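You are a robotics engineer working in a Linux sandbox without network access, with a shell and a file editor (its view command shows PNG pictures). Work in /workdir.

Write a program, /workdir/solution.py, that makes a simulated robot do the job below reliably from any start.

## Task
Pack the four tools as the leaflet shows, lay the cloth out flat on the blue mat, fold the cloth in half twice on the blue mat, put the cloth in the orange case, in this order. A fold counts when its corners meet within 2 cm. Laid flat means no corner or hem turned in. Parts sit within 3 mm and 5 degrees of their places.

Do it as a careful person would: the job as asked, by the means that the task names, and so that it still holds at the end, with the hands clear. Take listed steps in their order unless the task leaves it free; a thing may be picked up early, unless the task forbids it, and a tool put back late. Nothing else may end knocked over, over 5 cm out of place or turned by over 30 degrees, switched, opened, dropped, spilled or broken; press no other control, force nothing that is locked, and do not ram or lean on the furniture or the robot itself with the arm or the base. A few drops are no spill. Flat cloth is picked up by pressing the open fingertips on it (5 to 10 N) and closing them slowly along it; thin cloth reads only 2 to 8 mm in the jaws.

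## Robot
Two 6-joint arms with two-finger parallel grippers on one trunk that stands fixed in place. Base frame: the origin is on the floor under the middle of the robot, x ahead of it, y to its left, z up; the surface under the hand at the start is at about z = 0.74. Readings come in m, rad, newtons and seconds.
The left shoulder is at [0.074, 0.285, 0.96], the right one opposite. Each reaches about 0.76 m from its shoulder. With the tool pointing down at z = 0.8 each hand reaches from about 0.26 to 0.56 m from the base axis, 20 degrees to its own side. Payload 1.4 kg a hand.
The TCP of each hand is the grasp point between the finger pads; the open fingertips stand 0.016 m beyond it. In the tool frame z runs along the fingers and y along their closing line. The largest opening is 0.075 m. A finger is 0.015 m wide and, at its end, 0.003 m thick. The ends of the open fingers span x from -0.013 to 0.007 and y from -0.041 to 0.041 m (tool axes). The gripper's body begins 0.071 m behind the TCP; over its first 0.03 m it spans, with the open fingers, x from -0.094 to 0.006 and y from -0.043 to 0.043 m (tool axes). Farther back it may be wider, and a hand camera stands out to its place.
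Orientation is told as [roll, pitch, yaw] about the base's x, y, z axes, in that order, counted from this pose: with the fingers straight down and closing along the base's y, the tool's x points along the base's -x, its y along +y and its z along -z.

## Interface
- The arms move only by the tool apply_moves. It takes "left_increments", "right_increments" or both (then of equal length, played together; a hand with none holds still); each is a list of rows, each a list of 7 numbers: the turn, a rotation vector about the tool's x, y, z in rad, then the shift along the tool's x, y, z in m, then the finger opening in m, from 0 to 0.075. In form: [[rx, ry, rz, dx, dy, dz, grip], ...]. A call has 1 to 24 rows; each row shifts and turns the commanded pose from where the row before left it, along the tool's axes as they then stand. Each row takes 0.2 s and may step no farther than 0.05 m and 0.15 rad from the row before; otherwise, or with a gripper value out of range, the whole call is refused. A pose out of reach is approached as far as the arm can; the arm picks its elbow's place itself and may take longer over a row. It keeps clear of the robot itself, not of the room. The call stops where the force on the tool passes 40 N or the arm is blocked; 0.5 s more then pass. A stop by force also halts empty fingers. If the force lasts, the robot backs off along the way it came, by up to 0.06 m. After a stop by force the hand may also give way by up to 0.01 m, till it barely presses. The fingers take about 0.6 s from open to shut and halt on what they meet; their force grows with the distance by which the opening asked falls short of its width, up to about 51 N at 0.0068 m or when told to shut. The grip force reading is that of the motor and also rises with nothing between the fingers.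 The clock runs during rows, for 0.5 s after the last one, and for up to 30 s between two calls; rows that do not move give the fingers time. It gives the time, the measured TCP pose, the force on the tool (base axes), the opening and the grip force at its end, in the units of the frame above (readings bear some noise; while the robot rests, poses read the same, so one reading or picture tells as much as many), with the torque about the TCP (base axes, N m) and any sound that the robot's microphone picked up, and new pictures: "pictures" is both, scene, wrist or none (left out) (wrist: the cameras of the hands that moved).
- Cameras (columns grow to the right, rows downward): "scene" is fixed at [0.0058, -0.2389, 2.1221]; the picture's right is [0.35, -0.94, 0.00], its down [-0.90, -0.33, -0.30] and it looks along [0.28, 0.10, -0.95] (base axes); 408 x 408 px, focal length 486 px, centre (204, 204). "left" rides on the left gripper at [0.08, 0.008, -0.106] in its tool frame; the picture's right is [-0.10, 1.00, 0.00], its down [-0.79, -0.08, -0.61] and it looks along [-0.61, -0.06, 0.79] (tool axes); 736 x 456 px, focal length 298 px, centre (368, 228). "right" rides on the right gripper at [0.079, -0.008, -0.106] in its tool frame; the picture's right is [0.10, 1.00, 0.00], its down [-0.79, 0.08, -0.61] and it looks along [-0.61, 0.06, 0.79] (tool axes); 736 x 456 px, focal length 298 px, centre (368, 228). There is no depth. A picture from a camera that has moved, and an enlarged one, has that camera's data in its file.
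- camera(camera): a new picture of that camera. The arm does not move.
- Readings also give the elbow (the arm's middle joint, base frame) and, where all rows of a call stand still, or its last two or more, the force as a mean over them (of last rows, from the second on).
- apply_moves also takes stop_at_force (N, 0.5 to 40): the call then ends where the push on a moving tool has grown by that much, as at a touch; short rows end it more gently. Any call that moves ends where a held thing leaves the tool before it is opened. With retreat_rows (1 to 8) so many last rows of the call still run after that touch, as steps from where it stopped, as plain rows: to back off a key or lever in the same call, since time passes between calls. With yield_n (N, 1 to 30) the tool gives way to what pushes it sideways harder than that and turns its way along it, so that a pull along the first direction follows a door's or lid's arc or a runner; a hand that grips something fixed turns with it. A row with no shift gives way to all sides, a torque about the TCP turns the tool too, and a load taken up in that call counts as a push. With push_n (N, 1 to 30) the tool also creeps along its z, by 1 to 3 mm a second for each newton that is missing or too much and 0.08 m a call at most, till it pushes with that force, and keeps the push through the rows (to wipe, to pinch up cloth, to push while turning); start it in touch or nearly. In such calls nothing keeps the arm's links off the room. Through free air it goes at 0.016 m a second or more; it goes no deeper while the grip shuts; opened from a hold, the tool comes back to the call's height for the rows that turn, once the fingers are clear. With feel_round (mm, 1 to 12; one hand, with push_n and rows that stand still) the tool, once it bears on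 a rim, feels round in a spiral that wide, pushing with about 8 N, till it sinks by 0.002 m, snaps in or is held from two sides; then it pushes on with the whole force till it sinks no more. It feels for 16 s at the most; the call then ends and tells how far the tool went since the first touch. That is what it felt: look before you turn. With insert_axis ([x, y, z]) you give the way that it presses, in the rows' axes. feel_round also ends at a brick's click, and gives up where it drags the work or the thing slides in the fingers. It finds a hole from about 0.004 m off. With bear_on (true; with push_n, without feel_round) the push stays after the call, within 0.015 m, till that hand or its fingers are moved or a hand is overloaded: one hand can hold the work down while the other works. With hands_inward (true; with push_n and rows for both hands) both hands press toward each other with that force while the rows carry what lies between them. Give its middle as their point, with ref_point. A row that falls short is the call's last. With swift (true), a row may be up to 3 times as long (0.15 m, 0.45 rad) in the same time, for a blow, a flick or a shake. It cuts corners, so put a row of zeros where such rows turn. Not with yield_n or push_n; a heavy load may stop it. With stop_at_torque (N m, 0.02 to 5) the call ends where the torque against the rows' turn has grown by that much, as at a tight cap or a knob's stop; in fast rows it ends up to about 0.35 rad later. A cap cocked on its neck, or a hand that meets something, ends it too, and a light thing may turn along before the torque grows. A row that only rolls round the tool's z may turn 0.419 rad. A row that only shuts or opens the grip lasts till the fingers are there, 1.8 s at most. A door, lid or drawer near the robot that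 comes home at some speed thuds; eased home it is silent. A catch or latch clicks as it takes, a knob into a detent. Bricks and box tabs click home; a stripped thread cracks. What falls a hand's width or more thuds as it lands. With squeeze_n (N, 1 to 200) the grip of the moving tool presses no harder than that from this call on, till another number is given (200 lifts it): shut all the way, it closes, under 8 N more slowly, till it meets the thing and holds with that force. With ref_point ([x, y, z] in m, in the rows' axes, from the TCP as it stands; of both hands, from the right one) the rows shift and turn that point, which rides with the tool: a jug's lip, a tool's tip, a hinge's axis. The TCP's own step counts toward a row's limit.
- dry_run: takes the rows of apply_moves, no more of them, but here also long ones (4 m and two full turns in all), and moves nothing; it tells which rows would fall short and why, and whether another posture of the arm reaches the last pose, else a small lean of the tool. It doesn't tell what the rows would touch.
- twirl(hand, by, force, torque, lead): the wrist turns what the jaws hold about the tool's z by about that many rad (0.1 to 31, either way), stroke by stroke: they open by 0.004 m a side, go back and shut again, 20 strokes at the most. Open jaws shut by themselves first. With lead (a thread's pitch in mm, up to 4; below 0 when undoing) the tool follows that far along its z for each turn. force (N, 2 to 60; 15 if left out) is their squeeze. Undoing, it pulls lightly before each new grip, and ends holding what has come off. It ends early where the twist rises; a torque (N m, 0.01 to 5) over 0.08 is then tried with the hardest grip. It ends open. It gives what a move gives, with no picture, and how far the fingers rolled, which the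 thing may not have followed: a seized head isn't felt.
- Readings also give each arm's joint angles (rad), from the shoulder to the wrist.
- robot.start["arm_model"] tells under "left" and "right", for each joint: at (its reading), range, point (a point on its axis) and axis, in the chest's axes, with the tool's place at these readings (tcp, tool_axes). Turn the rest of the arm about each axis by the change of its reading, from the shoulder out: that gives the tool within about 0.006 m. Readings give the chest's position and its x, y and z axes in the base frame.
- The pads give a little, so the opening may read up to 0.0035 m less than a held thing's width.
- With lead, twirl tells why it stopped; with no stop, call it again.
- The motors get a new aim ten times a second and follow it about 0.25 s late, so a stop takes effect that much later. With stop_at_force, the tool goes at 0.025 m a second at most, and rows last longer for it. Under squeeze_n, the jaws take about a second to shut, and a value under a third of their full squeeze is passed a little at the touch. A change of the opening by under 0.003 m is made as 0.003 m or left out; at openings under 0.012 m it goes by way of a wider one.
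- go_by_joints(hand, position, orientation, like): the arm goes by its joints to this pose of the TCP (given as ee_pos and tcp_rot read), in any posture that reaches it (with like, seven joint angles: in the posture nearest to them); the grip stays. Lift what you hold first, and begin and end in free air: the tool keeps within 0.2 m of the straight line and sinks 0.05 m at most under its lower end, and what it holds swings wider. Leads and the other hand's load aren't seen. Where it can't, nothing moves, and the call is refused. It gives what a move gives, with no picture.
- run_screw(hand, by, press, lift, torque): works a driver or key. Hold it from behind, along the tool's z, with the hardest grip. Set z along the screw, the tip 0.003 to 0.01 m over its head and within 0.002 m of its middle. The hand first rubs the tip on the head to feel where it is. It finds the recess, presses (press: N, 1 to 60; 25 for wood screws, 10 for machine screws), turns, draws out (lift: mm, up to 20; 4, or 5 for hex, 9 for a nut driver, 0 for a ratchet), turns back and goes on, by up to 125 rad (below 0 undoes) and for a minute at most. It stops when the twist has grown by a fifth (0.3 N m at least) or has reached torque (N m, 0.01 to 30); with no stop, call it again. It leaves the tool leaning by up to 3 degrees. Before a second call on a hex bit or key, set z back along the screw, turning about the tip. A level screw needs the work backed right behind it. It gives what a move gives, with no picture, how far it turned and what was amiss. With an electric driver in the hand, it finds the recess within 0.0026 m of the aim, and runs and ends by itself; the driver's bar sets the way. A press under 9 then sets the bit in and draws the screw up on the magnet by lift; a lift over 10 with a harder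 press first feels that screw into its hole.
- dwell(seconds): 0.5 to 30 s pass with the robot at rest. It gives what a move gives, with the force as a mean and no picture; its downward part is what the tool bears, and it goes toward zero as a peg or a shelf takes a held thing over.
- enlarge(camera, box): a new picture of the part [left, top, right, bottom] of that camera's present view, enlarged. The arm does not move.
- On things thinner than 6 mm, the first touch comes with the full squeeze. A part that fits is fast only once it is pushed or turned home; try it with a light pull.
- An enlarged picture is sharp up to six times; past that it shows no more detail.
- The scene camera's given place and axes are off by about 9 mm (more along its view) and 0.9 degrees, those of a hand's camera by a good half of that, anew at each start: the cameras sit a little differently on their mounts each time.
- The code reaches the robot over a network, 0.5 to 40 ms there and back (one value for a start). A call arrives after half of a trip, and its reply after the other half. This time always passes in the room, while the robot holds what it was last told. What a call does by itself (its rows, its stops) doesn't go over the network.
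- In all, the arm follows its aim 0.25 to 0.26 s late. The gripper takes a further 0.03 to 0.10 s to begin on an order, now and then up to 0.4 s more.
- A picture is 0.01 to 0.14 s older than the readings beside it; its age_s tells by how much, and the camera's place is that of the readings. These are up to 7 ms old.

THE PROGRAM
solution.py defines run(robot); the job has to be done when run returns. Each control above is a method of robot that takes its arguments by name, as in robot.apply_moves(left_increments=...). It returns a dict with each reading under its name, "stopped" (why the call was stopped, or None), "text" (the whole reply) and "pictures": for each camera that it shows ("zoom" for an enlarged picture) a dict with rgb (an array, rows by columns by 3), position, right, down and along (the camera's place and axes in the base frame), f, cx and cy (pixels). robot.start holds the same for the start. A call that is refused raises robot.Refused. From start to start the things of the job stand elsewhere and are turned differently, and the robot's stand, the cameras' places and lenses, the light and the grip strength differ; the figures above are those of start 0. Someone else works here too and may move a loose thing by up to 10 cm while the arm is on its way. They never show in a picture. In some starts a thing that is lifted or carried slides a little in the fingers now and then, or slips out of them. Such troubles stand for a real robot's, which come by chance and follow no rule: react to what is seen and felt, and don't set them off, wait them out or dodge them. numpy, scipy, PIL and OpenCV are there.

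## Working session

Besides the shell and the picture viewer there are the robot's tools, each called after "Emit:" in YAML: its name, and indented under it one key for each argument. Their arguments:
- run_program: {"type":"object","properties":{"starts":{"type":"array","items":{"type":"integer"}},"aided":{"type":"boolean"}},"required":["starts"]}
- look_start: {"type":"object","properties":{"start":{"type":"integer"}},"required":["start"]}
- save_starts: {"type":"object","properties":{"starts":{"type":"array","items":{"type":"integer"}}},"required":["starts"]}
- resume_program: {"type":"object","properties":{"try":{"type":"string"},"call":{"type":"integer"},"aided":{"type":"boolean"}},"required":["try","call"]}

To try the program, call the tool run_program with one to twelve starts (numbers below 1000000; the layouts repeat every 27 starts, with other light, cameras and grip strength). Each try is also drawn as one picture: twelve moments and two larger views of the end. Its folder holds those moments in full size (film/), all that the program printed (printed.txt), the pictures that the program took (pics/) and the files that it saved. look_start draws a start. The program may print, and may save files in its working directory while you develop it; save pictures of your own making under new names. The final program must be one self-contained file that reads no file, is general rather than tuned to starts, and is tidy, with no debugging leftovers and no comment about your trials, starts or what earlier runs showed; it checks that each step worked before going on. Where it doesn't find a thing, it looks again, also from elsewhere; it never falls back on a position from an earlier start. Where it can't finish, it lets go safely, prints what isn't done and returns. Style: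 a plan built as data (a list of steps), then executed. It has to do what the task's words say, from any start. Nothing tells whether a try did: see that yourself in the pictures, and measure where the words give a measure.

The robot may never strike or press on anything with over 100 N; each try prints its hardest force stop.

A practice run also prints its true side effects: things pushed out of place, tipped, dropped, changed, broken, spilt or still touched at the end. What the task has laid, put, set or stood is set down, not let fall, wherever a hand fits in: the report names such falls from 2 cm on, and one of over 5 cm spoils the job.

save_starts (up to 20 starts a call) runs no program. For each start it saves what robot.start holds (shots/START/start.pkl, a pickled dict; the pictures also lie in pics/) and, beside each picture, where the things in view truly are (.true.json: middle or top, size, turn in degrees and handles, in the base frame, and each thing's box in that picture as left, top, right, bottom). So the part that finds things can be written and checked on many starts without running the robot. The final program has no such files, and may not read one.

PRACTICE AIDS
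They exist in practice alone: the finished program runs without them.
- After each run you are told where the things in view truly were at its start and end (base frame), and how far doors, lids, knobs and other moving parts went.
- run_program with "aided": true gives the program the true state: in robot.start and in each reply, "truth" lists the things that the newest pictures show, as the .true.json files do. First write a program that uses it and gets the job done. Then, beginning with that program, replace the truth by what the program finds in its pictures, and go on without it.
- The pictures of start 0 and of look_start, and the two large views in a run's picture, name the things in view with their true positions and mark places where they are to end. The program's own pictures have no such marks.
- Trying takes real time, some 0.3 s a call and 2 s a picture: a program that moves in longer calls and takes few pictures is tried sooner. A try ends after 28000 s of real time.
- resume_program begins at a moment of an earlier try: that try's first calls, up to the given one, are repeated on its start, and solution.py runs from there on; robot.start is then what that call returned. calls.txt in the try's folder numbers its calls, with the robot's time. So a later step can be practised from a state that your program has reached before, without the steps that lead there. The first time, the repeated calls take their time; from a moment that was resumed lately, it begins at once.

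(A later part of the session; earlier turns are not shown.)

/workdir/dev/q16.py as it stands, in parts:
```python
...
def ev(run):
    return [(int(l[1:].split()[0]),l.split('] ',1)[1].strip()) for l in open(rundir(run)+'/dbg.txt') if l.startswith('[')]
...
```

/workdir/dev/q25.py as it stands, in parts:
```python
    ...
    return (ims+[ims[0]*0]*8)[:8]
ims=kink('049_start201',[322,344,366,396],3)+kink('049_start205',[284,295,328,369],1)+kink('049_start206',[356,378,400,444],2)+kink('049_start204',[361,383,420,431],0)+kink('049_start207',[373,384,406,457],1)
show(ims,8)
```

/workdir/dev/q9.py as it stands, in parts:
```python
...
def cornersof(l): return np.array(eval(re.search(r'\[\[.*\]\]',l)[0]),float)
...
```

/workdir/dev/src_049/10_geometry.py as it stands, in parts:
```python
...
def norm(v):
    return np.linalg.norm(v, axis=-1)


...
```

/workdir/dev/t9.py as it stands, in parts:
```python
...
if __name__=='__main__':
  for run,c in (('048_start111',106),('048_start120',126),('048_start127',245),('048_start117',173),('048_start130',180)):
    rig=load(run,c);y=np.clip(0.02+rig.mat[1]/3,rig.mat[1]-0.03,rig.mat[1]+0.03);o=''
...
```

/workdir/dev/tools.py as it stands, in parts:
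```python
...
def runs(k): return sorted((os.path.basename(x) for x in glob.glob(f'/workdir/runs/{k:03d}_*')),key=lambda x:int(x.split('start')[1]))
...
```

View /workdir/dev/m1.png

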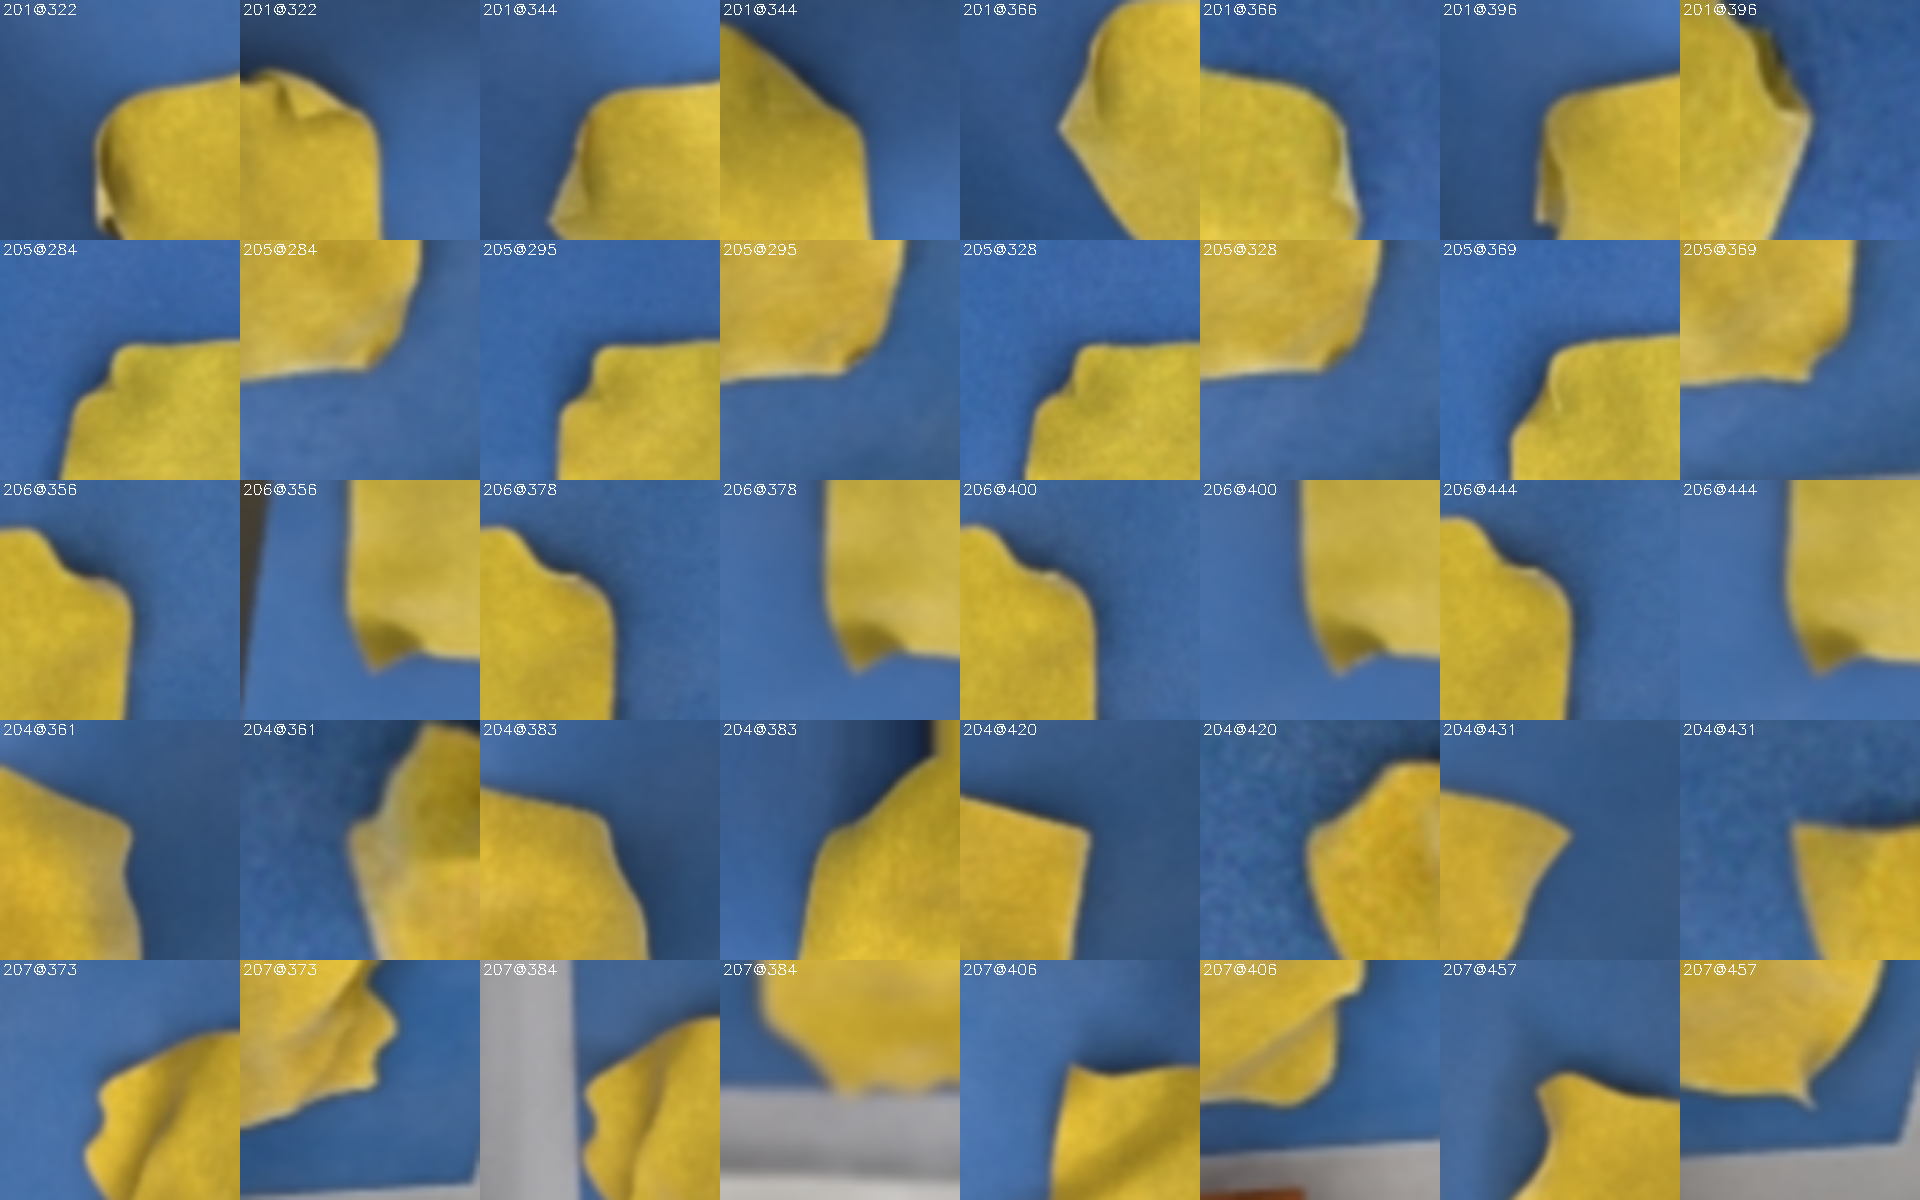

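```bash
cd /workdir/dev && cat > q26.py <<'E'
from q16 import *
def hist(r):
    E=ev(r);rows=['']*4
    for n,l in E:
        if l.startswith('cloth once'): break
        if l.startswith('cloth drawn'): C=cornersof(l);k=C[:,1].argmax();rows=[x+(' T ' if i==k else '   ') for i,x in enumerate(rows)]
        if l.startswith('cloth hung'):
            C=cornersof(l);rows=[x+(' H%-2d'%((C[:,2].max()-C[i,2])/1) if C[:,2].max()-C[i,2]<70 else '    ') for i,x in enumerate(rows)]
        if l.startswith(('cloth released','cloth stroked')):
            C=cornersof(l);rows=[x+('%3d'%(C[i,2]-743) if C[i,2]>745 else '  .')+('|' if 'rel' in l else '') for i,x in enumerate(rows)]
    print(r[:3],r[-3:]);print('\n'.join(x[:150] for x in rows))
for k in sys.argv[1:]:
    for r in runs(int(k)):
        if any('cloth released' in l for n,l in ev(r)): hist(r)
E
python q26.py 49 48
```

```text
049 201
 T  H37 26| H7   5|      .|  .  .  . H0   9|  6  3  3  3 H0   .|  3  .  . H8   .|
         .|     13| H9   4|  5  .  .     15| 12 13 15 14     16| 12 15 12 H0  16|
    H0  21|      .| H0   4|  .  8  8      3|  .  .  .  .      4|  4  .  4 H10  3|
         9| H0   8|      8|  8  8  8 H11  .|  .  .  .  . H2   .|  3  3  3 H10  .|
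049 202
         .|      .|      .|      .|      .|        14| H27  .| H29  .|      7| H7   .|  4  4  .  . H7   .|  3  3  3 H6   .|
    H0   .|     19| H41  .|     21|      5|    H0  22| H0  41| H0  37|      .| H0   .|  .  .  .  . H0   .|  .  .  . H0   .|
         5| H0   4| H0   .| H69 30|      .| T  H66  .| H48  6| H43  .| H4   .|      .|  .  .  .  .      .|  .  .  . H10 12|
 T  H17  5| H9   .|      .| H0   .| H0  12|         4| H3  16|      .| H0   4|      .|  .  .  .  .      .|  3  3  . H15 13|
049 204
         3| H0   .|      .|  .  .  .  . H0   .|  .  .  .  . H9   .|
    H0  24|      .| H0   9|  .  .  4  .      .|  .  .  .  . H0   .|
         3|      .| H9   .|  .  .  .  .      .|  .  .  .  . H4   .|
 T       .|      3|      .|  .  .  .  . H16  .|  .  .  .  . H3   .|
049 205
    H29  .|      .| H58  3|      5|  7  6  6  5 H20  .| 13 15 12 11     11| 11 11 11 H16  6|
         .| H57  .| H44 16| H0   .| 15 14 12 11     12| 13 12 13 13 H0  13| 12 12 12 H0   .|
    H43  .|      .|     12| H13  .|  .  .  .  .      .|  .  .  .  . H14  .|  .  .  . H14  .|
 T  H0  44| H0  35| H0   .|     17| 19 16 16 15 H0  10| 11 11 11 11     11| 11 11 11 H7  12|
049 206
         .| H27  .|      .| H41  .|      .| H0   4|      8|  .  .  .  .      .|  .  .  .  . H0   .|  8  .  6  4 H3   6|
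    H12  9| H0  10| H1   4|     19|      .| H1  21|     20| 20 20 20 20     20| 21 21 21 21     19| 19 19 19 19     19|
 T  H0  22| H1   .| H0   .| H0   3| H0   3|      5| H0   4|  5  3  4  3 H0   3|  .  3  4  6      .|  .  .  .  .      3|
    H67  .|      .|      .| H54  .|      .|      .| H25  .|  . 25  5 13 H5   .|  4  9  5  5 H24  .|  .  .  .  . H0   .|
049 207
    H0  26| H0  27|      .|      .|  .  .  .  . H0   .|  .  .  .  . H0   .|  .  .  .  .      .|  .  .  .
    H55  4|      .| H50  .|      .|  .  .  .  . H11  .|  .  .  .  .      .|  3  .  .  . H0   .|  .  .  .
    H10 21|      7| H0   6| H1   7|  7  7  9 13     12| 13 12 11 13     14| 12 13 11 12 H11  .|  .  .  .
 T  H48  .|      5|     18| H0   9|  9  9  8 16      .|  .  .  .  . H36  .|  .  .  3  .      .|  .  .  .
049 208
    H0   6|     16| H0   3| H7   5|      .|  .  .  .  .      .|  .  .  . H4   .|
         5| H56  .|      9| H0   8|     10| 11 11 11 11     11| 13 12 10 H0   .|
 T       .|     12| H17  .|      .| H8   .|  .  .  .  . H22  .|  .  .  . H7   .|
         .| H0   .|      .|      9| H0   8|  8  9  8  9 H0   .|  .  . 12 H2  11|
049 210
         3|      .|  .  .  .  . H0   .|  . H6   .|
         .|      4|  5  5  6  5 H2   .|  4 H5   4|
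        10| H15  .|  .  .  .  .      .|  . H6   .|
 T  H0  22| H0  29| 31 16 37 28     11| 10 H0   .|
049 211
    H57 10| H0  12| H19 19|      7| H36  .|  .  7  . 14     12|  9 H0  12|
    H0   .|      8| H0   5| H0   .|      .|  .  .  .  . H6   .|  . H9   6|
    H0   8| H36  .|     26| H33  9|      .|  .  .  .  . H0   .|  . H8   3|
 T  H56  .|      3|      .|      .| H0   .|  .  .  3  .      .|  . H9   .|
048 110
        14| H0   5| H8   3|      3| H8   .|  4  4 H3   6|
         .|      .| H0   .|      .| H0   .|  .  . H0   .|
    H0  28|     15|      7| H7   .|      .|  .  . H1   .|
 T  H44  .| H39  .|      .| H0   3|      .|  .  . H0   5|
048 111
         .|     13|  4  5  3  3 H0   5|
    H59  .|      .|  .  .  .  . H7   .|
         5| H0   7|  5  4  5  4 H8   .|
 T  H0  20| H12  .|  .  .  .  . H0   .|
048 114
         4| H19 13|      9|  9  8  9 H2   .|
    H20  .|      4| H5   .|  3  3  3 H7  10|
         .|      .| H0   .|  .  .  . H6   .|
 T  H0   .| H0   .|      .|  .  .  . H0  10|
048 117
         .| H0   8| H0   .|      .| H0   .|  .  .  .  . H10  .|
    H55  .|      .| H17  3|      .| H1   3| 10  .  .  . H0   6|
         3|      .|      .| H0   .|     10| 11 13  9  8 H5   .|
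 T  H0  20| H14 27|      .| H2   .|      .|  .  .  .  . H6   4|
048 120
    H24  .|      7|      4| H0   .|  .  . H7   .|
    H0   .|     16| H15  .|      .|  .  . H6   .|
 T  H60  .| H1   .| H0   3|      .|  .  . H0   .|
         .| H0   .|      .| H3   .|  .  . H1   .|
048 121
    H6   .|      .|  .  .  .  .      .| H0   .|  .  .  .  . H11  5|
        17| H2   .|  .  .  .  6 H0   .|      9|  9  9  9  9 H7   .|
 T  H0   .| H0   .|  .  .  .  . H19  .|      .|  .  .  .  . H0   .|
         .|      .|  . 13  . 15     20| H11  9| 13 14 13 14 H2  15|
048 123
            .| H0   3| H0  17|      .|      .|      .|  .  .  .  .    H32  5|     14|
    T  H0  13| H8   .|      7| H16 10|     14| H0   9| 14 16 15 16        12|      4|
       H53  .|     13|     18| H0  12| H0  13| H1  15| 15  9 12  9 T  H0   3| H24  .|
 T     H2   .|     28| H39  .|      9| H6   .|      8|  8  8  8  8        17| H0   .|
048 125
         8|      .|  .  .  .  . H2   .|
    H36  .|      .|  .  .  .  . H5   .|
         4| H0   7|  .  .  .  . H6   .|
 T  H0  20| H15  .|  .  .  .  . H0   .|
048 127
    H41  .|      .|      .| H0   3|  .  .  .  .  4  4  4  .      3|  3  . H9   .|
    H35  .|      4| H15  3|      .|  .  .  .  .  .  .  .  . H2   .|  .  . H7   .|
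 T  H0  33| H0  16| H0   .|      .|  .  .  .  .  .  .  .  . H0   .|  .  . H5   .|
         .| H37  .|     21| H20  .|  .  .  .  .  .  .  .  3      .|  .  . H0  10|
048 129
         .| H42  9| H0   .|  .  .  .  .      .|  .  .  . H3   .|
         .|      .| H18  .|  7  .  .  .      .|  .  .  . H0   .|
        11|     11|      .|  .  .  .  . H4   .|  .  .  . H1   .|
 T  H0  47| H0   7|      .|  .  .  .  . H0   .| 35  .  . H5   .|
048 130
        10| H0   .| H0   .|      .|  .  .  6  3 H4   .|  . H2   5|
    H59  .|      .| H28  .|      .|  .  .  .  . H0   .|  . H0   .|
    H17  6|     27|      .| H9   .|  .  .  .  .      .|  . H5   .|
 T  H0   .| H25  .|      .| H0   .|  .  .  .  .      .|  . H0   5|
048 133
         .| H10  .| H0   .|  .      .|  .  .  .  .    T          .| H28  .|
         3|      .| H23  .|  8      .|  .  .  .  .          H19 22|     33|
         .|      .|     10|  6 H0   6| 10  8  8  7 T        H59  .| H13 19|
 T  H0  19| H0   .|      .|  . H0   .|  .  .  .  .       T  H0  35| H0  11|
```

```bash
cd /workdir/dev && python - <<'E'
from q16 import *
for r in ['049_start202','049_start208','049_start210','049_start206','049_start211','048_start111','048_start129']:
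    E=ev(r);print(r);last=None;seen=set()
    for i,(n,l) in enumerate(E):
        if l.startswith('cloth once'): break
        if l.startswith(('cloth released','cloth stroked')): last=l
        if l.startswith('sides') and last and n not in seen:
            seen.add(n);C=cornersof(last)
            if float(last.split()[-2])>0.9: print(n,last[6:9],last.split()[-2],last.split()[-1],'true',norm(np.roll(C,-1,0)-C).astype(int),norm(C[:2]-C[2:]).astype(int),re.sub(' +',' ',l[6:].rsplit('[',1)[0]))
E
```

```text
049_start202
404 str 0.94 0.751 true [311 284 308 282] [425 413] [291 304 294 306] [0 3 0 0] [4 4 5 3] 0.962 
415 str 0.92 0.759 true [311 283 298 281] [419 411] [291 287 288 307] [-2 6 -5 -1] [ 4 6 11 5] 0.948 
426 str 0.95 0.751 true [312 282 309 282] [424 416] [290 303 292 309] [ 0 -3 -2 0] [3 7 6 5] 0.97 
437 str 0.94 0.75 true [310 282 310 281] [425 414] [292 303 290 305] [ 1 -3 -3 7] [3 5 7 3] 0.957 
456 rel 0.93 0.758 true [310 282 311 279] [422 416] [288 305 291 306] [ 2 -3 -5 17] [4 6 8 0] 0.944 
467 str 0.93 0.755 true [315 283 307 275] [423 412] [287 302 290 310] [ 2 -1 -2 -2] [4 6 6 4] 0.961 
478 str 0.94 0.755 true [309 283 311 278] [423 413] [289 306 289 304] [ 1 -3 -1 0] [4 7 5 4] 0.961 
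489 str 0.95 0.752 true [311 283 310 284] [424 416] [294 301 292 307] [ 0 -2 -4 7] [4 5 6 4] 0.967 
049_start208
321 str 0.93 0.758 true [302 277 304 312] [425 419] [303 295 288 300] [ 2 -1 -2 10] [6 6 6 4] 0.954 
332 str 0.93 0.755 true [304 275 300 313] [425 417] [310 298 287 296] [-1 -4 -3 13] [ 8 8 6 -2] 0.957 
343 str 0.94 0.758 true [302 285 307 311] [432 420] [307 297 286 304] [ 1 2 -2 10] [5 6 6 7] 0.963 
354 str 0.95 0.757 true [307 286 305 312] [434 422] [306 301 288 301] [ 1 -4 0 10] [7 9 5 5] 0.978 
386 str 0.93 0.757 true [305 277 298 299] [428 405] [292 303 278 305] [ 2 -4 2 1] [6 9 4 6] 0.948 
397 str 0.93 0.758 true [311 279 304 288] [428 408] [285 307 286 298] [ 2 -4 -2 7] [ 9 11 5 6] 0.954 
408 str 0.97 0.755 true [307 307 304 309] [448 418] [301 302 302 300] [ 2 -3 -2 -1] [6 7 5 5] 0.997 
049_start210
265 str 0.91 0.775 true [303 312 254 250] [443 333] [304 270 263 300] [-3 -8 -6 4] [ 6 28 25 6] 0.937 
284 rel 0.93 0.766 true [309 306 304 289] [428 426] [278 296 281 308] [-1 -4 -2 15] [6 8 8 1] 0.913 
295 str 0.96 0.754 true [308 314 301 316] [444 431] [308 296 313 304] [ 2 5 -4 -1] [3 4 7 4] 1.005 
049_start206
367 str 0.94 0.763 true [299 304 292 310] [444 407] [302 285 312 290] [ 1 -1 -4 24] [16 7 17 3] 0.964 
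378 str 0.95 0.768 true [304 304 284 305] [441 403] [297 289 312 286] [-1 -4 -7 17] [12 9 17 0] 0.974 
389 str 0.97 0.763 true [301 303 305 310] [441 421] [303 287 308 303] [ 2 -2 -6 -1] [ 5 7 17 5] 1.006 
400 str 0.99 0.763 true [305 303 304 309] [441 421] [306 289 314 298] [ 2 -3 -6 5] [ 6 8 18 3] 1.016 
422 rel 0.92 0.764 true [304 293 303 302] [434 416] [294 292 299 301] [ 2 -4 -7 21] [ 6 9 15 -3] 0.939 
433 str 0.98 0.764 true [302 303 305 314] [438 427] [307 289 310 301] [-2 -2 -5 15] [ 6 8 17 0] 0.996 
444 str 0.95 0.764 true [302 303 290 313] [432 421] [306 286 314 288] [-1 -3 -8 19] [ 8 7 20 -2] 0.983 
455 str 0.99 0.764 true [300 302 306 313] [436 428] [308 285 310 305] [ 0 1 -5 -2] [ 4 7 17 5] 1.019 
466 str 0.98 0.764 true [305 301 303 314] [436 428] [308 292 310 300] [ 2 -5 -5 8] [ 4 8 17 3] 1.013 
509 str 0.91 0.762 true [287 296 312 272] [428 396] [281 305 304 279] [-4 -9 -3 18] [ 7 19 9 -2] 0.946 
520 str 0.96 0.762 true [293 293 313 296] [444 400] [288 303 305 292] [-3 -7 -3 3] [ 6 18 6 3] 0.987 
531 str 0.96 0.762 true [293 291 312 300] [444 401] [289 301 308 297] [-1 -7 -4 10] [ 4 18 7 3] 0.987 
049_start211
337 str 0.92 0.766 true [278 305 316 285] [403 432] [312 295 275 283] [-3 0 7 -5] [ 6 8 9 13] 0.942 
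374 str 0.99 0.755 true [307 314 314 303] [434 441] [308 303 305 298] [-2 -2 -2 5] [6 5 6 6] 1.008 
048_start111
73 str 0.93 0.758 true [305 283 292 313] [426 416] [294 288 306 304] [-2 15 -1 5] [6 1 6 5] 0.943 
84 str 0.95 0.758 true [312 310 295 298] [431 428] [303 289 294 307] [-2 10 -1 -4] [7 4 5 9] 0.968 
95 str 0.98 0.757 true [316 313 299 314] [435 442] [307 295 307 310] [-2 8 -2 -3] [6 2 4 7] 1.005 
106 str 0.99 0.747 true [313 315 301 315] [437 443] [310 295 308 311] [ 0 4 2 -3] [5 3 3 6] 1.011 
048_start129
111 str 0.94 0.765 true [260 294 312 280] [429 378] [276 300 278 285] [ 7 -4 -8 -3] [ 5 10 23 21] 0.957 
122 str 0.96 0.757 true [281 311 316 298] [433 419] [293 303 300 282] [ 5 -5 -6 2] [ 6 10 11 7] 0.971 
133 str 0.96 0.756 true [284 313 313 307] [434 426] [301 303 308 277] [ 2 -4 -6 7] [ 6 8 13 3] 0.979 
165 str 0.95 0.778 true [299 312 281 301] [428 415] [299 276 304 295] [-8 13 -7 -3] [17 5 12 8] 0.967 
176 str 0.94 0.756 true [300 306 280 311] [421 426] [302 280 295 294] [-6 7 -7 -3] [14 2 12 6] 0.971 
187 str 0.99 0.75 true [302 312 304 314] [431 440] [304 296 306 297] [-5 -4 -5 2] [9 7 8 5] 1.011 
```

```bash
cd /workdir/dev && cat x0.py e24.py | cut -c1-260; ls e*.py; cat e23.py | cut -c1-220; python q9.py 48 | cut -c1-420; grep -n "TOE\b.*=\|^TIP\|TIP," src/30_arm.py src/10_geometry.py src/20_vision.py | head; sed -n 1,133p src/30_arm.py
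```

```text
import glob as _glob
def cached(rig,robot):
    for f in sorted(_glob.glob('/workdir/runs/*/calib*.pkl'))[::-1]+_glob.glob('/workdir/runs/011_start*/state0028.pkl'):
        st=_thaw(_pickle.load(open(f,'rb')))
        if np.allclose(st['scene']['position'],robot.start['pictures']['scene']['position']):
            for h,a in rig.arms.items():
                for k in('model','spread','sightings'): setattr(a,k,st['arms'][h][k])
            rig.mat=st['rig']['mat'];DBG.truth.update({**st['truth'],**DBG.truth});return True
def find_state(robot):
    best=None
    for f in sorted(_glob.glob('/workdir/runs/*/state*.pkl'))[::-1][:600]:
        st=_pickle.load(open(f,'rb'))
        d=sum(norm(st['arms'][h]['reading'][0]-robot.start[h+'_ee_pos']) for h in SIDE)+abs(st.get('t',robot.start['time_s'])-robot.start['time_s'])*0.002
        if d<0.003 and (best is None or d<best[0]): best=d,f
    print(best[1][-32:]);return DBG.resume(robot,best[1])
def resync(rig):
    for h,a in rig.arms.items():
        p,R=a.reading;r=rig.robot.go_by_joints(hand=h,position=[float(x) for x in p],orientation=[float(x) for x in Rotation.from_matrix(R@DOWN).as_euler('xyz')]);a.command=(p,R);a.read(r)
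def blocks(rig):
    _blocks(rig);rig.blocks={k:b if type(b) is list else [b] for k,b in rig.blocks.items()}
def _blocks(rig):
    rig.blocks.pop('case',None);T=DBG.truth;l=T['case leaflet'];rig.blocks['leaflet']=Block([*l['centre'][:2],np.radians(l['yaw']+90)],(0.0965,0.21),1.005,lean=0.4)
    c=np.array(T['service case']['centre'][:2])
    for k,(d,h) in enumerate((((0,.104),(.143,.002)),((0,-.104),(.143,.002)),((-.141,0),(.002,.106)),((.104,0),(.039,.106)))): rig.blocks['case%d'%k]=Block([*(c+d),0],h,0.776)
    rig.blocks['packed']=Block([c[0]+0.102,c[1],0],(0.026,0.095),0.85)
    rig.blocks['tray']=Block([rig.mat[0]+0.02,rig.mat[1]+0.585,0],(0.085,0.065),0.77)
    rig.blocks.pop('tools',None)
    for n,r,t in(('screen spray',0.018,0.847),('module puller',0.03,0.805),('dusting brush',0.021,0.83),('pocket torch',0.014,0.825)):
        if n in T: rig.blocks[n]=Block([*T[n]['centre'][:2],0],(0,0),t,radius=r)
VIEWS=[[0.41, 0.04, 0.9, 0.27, 0.5, -0.08],[0.35, 0.15, 0.9, 1.16, 0.52, 0.67],[0.36, 0.34, 0.89, -0.09, -0.21, 0.6],[0.3, 0.19, 0.95, 1.44, -0.1, 0.42],[0.5, 0.26, 0.95, 0.73, 0.24, 0.95],[0.39, 0.3, 0.9, 1.43, 0.63, -0.62]]
def park0(rig,h): rig.park(h)
def calibrate0(rig,robot,hands=('right','left')):
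    rig.mat=m=find_mat([View(robot.start['pictures'][c]) for c in('scene','left','right')])
    if DBG.truth: rig.mat=m=np.r_[DBG.truth['blue mat']['top'][:2],0]
    for h in SIDE: rig.look(h)
    park0(rig,'left')
    for h in hands:
        s=SIDE[h]
        for c in VIEWS:
            rig.travel({h:([c[0]+0.5*(m[0]-0.41),m[1]*0.8+s*c[1],c[2]],aim(-s*c[3],c[4],0,-s*c[5]),None)},rest=1)
            rig.look(h)
        if h!=hands[-1]: park0(rig,h)
    DBG.dump('calib',dict(arms={h:vars(a) for h,a in rig.arms.items()},rig=dict(mat=rig.mat),truth=DBG.truth,scene=dict(position=DBG.scene['position'])))
def truth_things(rig):
    T=DBG.truth;fence(rig);rig.blocks.pop('unseen');d=rig.mat[:2]-T['blue mat']['top'][:2]
    if 'case leaflet' in T:
        l=T['case leaflet'];rig.blocks[LEAFLET.name]=[Block((*(l['centre'][:2]+d),np.radians(l['yaw']+90)),LEAFLET_HALF,LEAFLET_TOP,radius=0.006,lean=LEAFLET_LEAN)]
    rig.packed={t.name for t in TOOLS};note_case(rig,standing(rig.mat[:2]+[-0.072,-0.335],0))
    for t in TOOLS:
        if t.name in T: rig.blocks['loose '+t.name]=t.blocks(standing(T[t.name]['centre'][:2]+d,np.radians(T[t.name]['yaw']+90*(t.name!='dusting brush'))))
def _begin(rig,robot):
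    if type(robot).__name__!='Mock' and cached(rig,robot): fence(rig);rig.park('left')
    else: calibrate(rig);DBG.dump('calib',dict(arms={h:vars(a) for h,a in rig.arms.items()},rig=dict(mat=rig.mat),truth=DBG.truth,scene=dict(position=DBG.scene['position'])))
    truth_things(rig)
    return rig,8
DBG.begin=_begin
e1.py
e10.py
e11.py
e12.py
e13.py
e14.py
e15.py
e16.py
e17.py
e18.py
e19.py
e2.py
e20.py
e21.py
e22.py
e23.py
e24.py
e3.py
e3b.py
e4.py
e4b.py
e5.py
e6.py
e7.py
e8.py
e9.py
ed.py
def run(robot):
    rig=Rig(robot)
    if cached(rig,robot):
        fence(rig);rig.park('left')
    else: calibrate(rig);DBG.dump('calib',dict(arms={h:vars(a) for h,a in rig.arms.items()},rig=dict(mat=rig.mat),truth=DBG.truth,scene=dict(position=DBG.scene['position'])))
    find_leaflet(rig);find_case(rig);find_tools(rig)
    for t in TOOLS: pack_tool(rig,t)
    print('done')
110 |7| l+ r+ r.38 apex.292 r+ r.64 |56| E- !slip l-r+ l- l+ r.63 |87| E+d !slip r+l- l+ r.71 |116| E- l+r+ r.9 |135| x+55>98 |146| x-55>98 |157| FLAT r+l+ r.51 ONCE6 |177| b0.26 TWICE10 |209| STOW11 1239r
111 |9| l+ r+ r.52 apex.357 !slip r- r+ r.86 |62| x-27>93 |73| x+32>95 |84| x-25>98 |95| x+26>99 |106| FLAT r+l+ r.51 ONCE11 |127| b0.49 TWICE14 |159| STOW11 961r
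114 |7| l+ r+ r.44 apex.351 r+ r.63 |54| E- l+r+ r.92 |74| x+55>98 |85| x+35>97 |96| x-55>97 |107| FLAT r+l+ r.51 ONCE32 |127| b0.22 TWICE41 |159| STOW32 1009r
117 |7| l+ r+ r.48 apex.255 !STOP stopped in row 9 (right hand): the arm was blocked;  !STOP stopped in row 4 (right hand): the arm was blocked;  !STOP stopped in row 6 (right hand): the arm was blocked;  !STOP stopped in row 4 (right hand): the arm was blocked;  !STOP stopped in row 6 (right hand): the arm was blocked;  !STOP stopped in row 4 (right hand): the arm was blocked;  r+ r.58 |58| E- !slip !arm l-r+ l+ r.7
120 |7| l+ r- r+ r.4 apex.317 !slip r- r+ r.56 |66| E- l+r+ r.74 |85| E+ r+l+ r.9 |104| x-50>96 |115| x+28>98 |126| FLAT r+l+ r.51 ONCE21 |145| b1.0 b1.0 b0.8 TWICE156 |205| T:fold is not neat  |212| E+ !slip r-l+ r+ r.51 |240| E- !slip l-r+ l+ r.89 |267| x-36>89 1387r
121 |7| l+ r+ r.54 apex.341 r+ r.83 |51| x-55>94 |62| x+41>93 |73| x-55>95 |84| x+41>95 |95| E+ r+l+ r.8 |115| E- l+r+ r.9 |134| x+55>98 |145| y-25>98 |156| x+41>98 |167| y-25>98 |178| FLAT r+l+ r.52 ONCE15 |198| b0.29 TWICE21 |228| STOW17 1110r
123 |7| l+ T:cloth could not be pinched  |30| l+ r+ r.52 apex.224 r+ r.53 |78| E- l+r+ r.65 |97| E+ r+l+ r.77 |116| E- l+r- r+ r.76 |142| E+ !STOP stopped in row 9 (right hand): the arm was blocked;  !STOP stopped in row 4 (right hand): the arm was blocked;  !STOP stopped in row 6 (right hand): the arm was blocked;  !STOP stopped in row 4 (right hand): the arm was blocked;  !STOP stopped in row 6 (right hand): the ar
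125 |7| !slip l- l+ r+ r.52 apex.378 r+ r.86 |60| x-55>94 |71| x-38>93 |82| x+53>98 |93| x-25>98 |104| FLAT r+l+ r.51 ONCE9 |125| b0.18 TWICE29 |158| STOW21 898r
127 |7| l+ r+ r.37 apex.382 r+ r.58 |55| E- l+r+ r.73 |75| E+ r+l+ r.84 |96| x-55>93 |107| x+43>93 |118| x-45>97 |129| x+34>96 |140| E- !slip l-r- T:no clear way for left and right arm  |158| x-26>97 |169| x+26>97 |180| x-15>98 |191| x+22>98 |202| E- l+r+ r.92 |223| x-41>96 |234| x+52>98 |245| FLAT r+l+ r.51 ONCE41 |266| b1.0 b0.81 T:cloth slipped out of fingers  1406r
129 |7| l+ r+ r.58 apex.295 !STOP stopped in row 12 (right hand): the arm was blocked; !STOP stopped in row 9 (right hand): the arm was blocked;  !STOP stopped in row 5 (right hand): the arm was blocked;  !STOP stopped in row 7 (right hand): the arm was blocked;  !STOP stopped in row 5 (right hand): the arm was blocked;  !STOP stopped in row 7 (right hand): the arm was blocked;  !STOP stopped in row 5 (right hand): t
130 |7| l+ r+ r.49 apex.253 r+ r.62 |53| E- l+r+ r.76 |75| E+ !slip r-l+ r+ r.86 |104| x-55>98 |115| x+30>97 |126| x-40>98 |137| x+42>97 |148| E- l+r+ r.96 |169| x-41>99 |180| FLAT r+l+ r.51 ONCE16 |200| b1.0 b1.0 b0.82 TWICE230 |264| T:fold is not neat  1226r
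133 |7| l- l+ r+ r.41 apex.289 r+ r.62 |59| E- !slip l-r- l+r+ r.83 |89| x-52>81 |100| E+ r+l+ r.87 |121| x-49>93 |132| x+38>96 |143| x-31>96 |154| x+27>98 |165| E+ r+l+ !slip T:cloth slipped out of fingers  |188| l+ T:cloth could not be pinched  |210| l+ r+ !slip T:cloth slipped out of fingers  |245| l+ r+ r.4 apex.227 r+ r.36 1532r
src/10_geometry.py:19:TIP = 0.016
src/10_geometry.py:20:TOE = 0.006
# ------------------------------------------------------------- calibration

OFFSET, SAG, BASE_SHIFT, BASE_TURN, MOUNT_SHIFT, MOUNT_TURN = (
    slice(0, 6), slice(6, 12), slice(12, 15), slice(15, 18), slice(18, 21), slice(21, 24))
MODEL_MEAN = np.r_[np.zeros(6), np.radians([0, 0.05, 0.1, 0.22, 0.3, 0]), 0, 0, 0, 0, -0.017, 0, np.zeros(6)]
MODEL_SPREAD = np.r_[np.radians([1, 1, 1, 2.5, 2.5, 3]), np.radians([0.01, 0.05, 0.15, 0.2, 0.4, 0.05]),
                     0.025, 0.025, 0.008, 0.006, 0.006, 0.04, [0.006] * 3, [0.008] * 3]
VIEW_SPREAD = np.diag(np.r_[[0.0006] * 3, [0.002] * 3] ** 2)
STIFFNESS = np.array([80, 80, 80, 12, 12, 12.0])
PLAY_BY_TRAVEL = np.radians([-0.12, 0, 0, 0, -0.04, -0.05])
PLAY_BY_WEIGHT = np.radians([0, 0, 0, 0.12, 0.09, 0.1])


class Arm:
    """One arm: its readings, its command, and a model of where its hand and camera truly are."""

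    def __init__(self, hand, start):
        self.hand = hand
        self.model = MODEL_MEAN.copy()
        self.spread = np.diag(MODEL_SPREAD ** 2)
        self.sightings = []
        self.load = None
        self.travel = np.zeros(6)
        self.q = None
        self.read(start)
        self.command, self.adrift = self.reading, False
        self.grip = min(self.opening, OPEN)
        camera = View(start["pictures"][hand])
        self.gain = camera.gain
        p, R = self.reading
        self.mount = R.T @ (camera.p - p), R.T @ camera.R

    def read(self, reply):
        hand = self.hand
        self.reading = (np.array(reply[hand + "_ee_pos"], float),
                        Rotation.from_euler("xyz", reply[hand + "_tcp_rot"]).as_matrix() @ DOWN)
        self.angles = [float(angle) for angle in reply[hand + "_joint angles"]]
        q = inverse(hand, *self.reading)
        if joint_room(q) < -0.05:
            q = np.delete(self.angles, 2)
        if self.q is not None:
            self.travel = np.clip(self.travel + (q - self.q) / 0.003, -1, 1)
        self.q = q
        self.opening = reply[hand + "_opening"]
        self.force = np.array(reply.get(hand + "_mean force", reply[hand + "_contact_force"]), float)

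    def slack(self, q, travel):
        torque = gravity_torque(self.hand, q)
        return (self.model[OFFSET] + self.model[SAG] * torque + PLAY_BY_TRAVEL * travel
                + PLAY_BY_WEIGHT * np.tanh(torque / 0.05))

    def true_pose(self, q, travel=0):
        p, R, points, axes = forward(self.hand, q + self.slack(q, travel))
        turn, base = exp_rot(self.model[BASE_TURN]), shoulder(self.hand)
        shift = base + self.model[BASE_SHIFT] - turn @ base
        return p @ turn.T + shift, turn @ R, points @ turn.T + shift, axes @ turn.T

    @property
    def pose(self):
        return self.true_pose(self.q, self.travel)[:2]

    def joints_for(self, p, R):
        """The joint readings at which the hand truly has a pose."""
        turn, base = exp_rot(self.model[BASE_TURN]), shoulder(self.hand)
        q = inverse(self.hand, base + (p - base - self.model[BASE_SHIFT]) @ turn, turn.T @ R)
        return q - self.slack(q - self.model[OFFSET], 0)

    def strained(self, q, force):
        """The posture to command so that the soft arm, held up in the posture q, pushes with its fingertips."""
        p, R, points, axes = forward(self.hand, q)
        return q + np.cross(axes, (p + TIP * R[..., 2])[..., None, :] - points) @ force / STIFFNESS

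    def pressing(self, p, R, newtons, sideways=(0.0, 0.0)):
        """The pose to command for a push; the robot takes a command too far beyond the hand for a blocked arm."""
        q = self.joints_for(p, R)
        strain = self.strained(q, at(sideways, -newtons)) - q
        give = norm(self.true_pose(q + strain)[0] - p)
        return self.true_pose(q + strain * 0.1 / max(give, 0.1))[:2]

    @property
    def holding(self):
        return self.grip == 0 and self.opening > 0.0006

    @property
    def tip(self):
        p, R = self.pose
        return p + TIP * R[:, 2]

    @property
    def balls(self):
        return link_balls(*self.true_pose(self.q))

    def solids(self, with_camera):
        p, R = self.pose
        return [s @ R.T + p for s in finger_solids(self.opening) + HAND_BODY + HAND_CAMERA * with_camera]

    def lens(self):
        """The camera's place and axes in the tool frame."""
        return self.mount[0] + self.model[MOUNT_SHIFT], exp_rot(self.model[MOUNT_TURN]) @ self.mount[1]

    def camera(self, q, travel):
        """The camera's true pose and the slopes of that pose by the model's values."""
        p, R, points, axes = self.true_pose(q, travel)
        lens_p, lens_R = self.lens()
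        eye = p + R @ lens_p
        slopes = np.zeros((6, len(self.model)))
        slopes[:, OFFSET] = np.hstack([np.cross(axes, eye - points), axes]).T
        slopes[:, SAG] = slopes[:, OFFSET] * gravity_torque(self.hand, q)
        slopes[:3, BASE_SHIFT] = np.eye(3)
        slopes[:, BASE_TURN] = np.hstack([np.cross(np.eye(3), eye - points[0]), np.eye(3)]).T
        slopes[:3, MOUNT_SHIFT] = slopes[3:, MOUNT_TURN] = R
        return eye, R @ lens_R, slopes

    def learn(self, view, evidence):
        """Take in a view that was registered on the mat."""
        information, gradient = evidence
        soften = np.linalg.inv(np.eye(6) + information @ VIEW_SPREAD)
        self.sightings.append((self.q, self.travel, view.p, view.R, soften @ information, soften @ gradient))
        self.refit()

    def refit(self):
        for _ in range(3):
            normal = np.diag(MODEL_SPREAD ** -2.0)
            pull = normal @ (self.model - MODEL_MEAN)
            for q, travel, seen_p, seen_R, information, gradient in self.sightings:
                p, R, slopes = self.camera(q, travel)
                gap = np.r_[p - seen_p, log_rot(R @ seen_R.T)]
                normal += slopes.T @ information @ slopes
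                pull += slopes.T @ (information @ gap + gradient)
            self.spread = np.linalg.inv(normal)
            self.model = self.model - self.spread @ pull
```

```bash
cd /workdir/dev; wc -l src/*.py; wc -c src/*.py; ls /workdir/runs | tail -30
```

```text
    80 src/05_dbg.py
   192 src/10_geometry.py
    85 src/15_shapes.py
   237 src/20_vision.py
   133 src/30_arm.py
   335 src/40_rig.py
   194 src/50_things.py
   124 src/52_bench.py
   265 src/55_packing.py
   146 src/60_sheet.py
   511 src/70_cloth.py
   213 src/75_fold.py
    46 src/80_plan.py
  2561 total
  5091 src/05_dbg.py
  6376 src/10_geometry.py
  4574 src/15_shapes.py
  9993 src/20_vision.py
  6013 src/30_arm.py
 20505 src/40_rig.py
 10779 src/50_things.py
  6549 src/52_bench.py
 13277 src/55_packing.py
  8152 src/60_sheet.py
 26866 src/70_cloth.py
 12039 src/75_fold.py
  1936 src/80_plan.py
132150 total
047_start123
047_start125
047_start127
047_start129
047_start130
047_start133
048_start110
048_start111
048_start114
048_start117
048_start120
048_start121
048_start123
048_start125
048_start127
048_start129
048_start130
048_start133
049_start200
049_start201
049_start202
049_start203
049_start204
049_start205
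049_start206
049_start207
049_start208
049_start209
049_start210
049_start211
```

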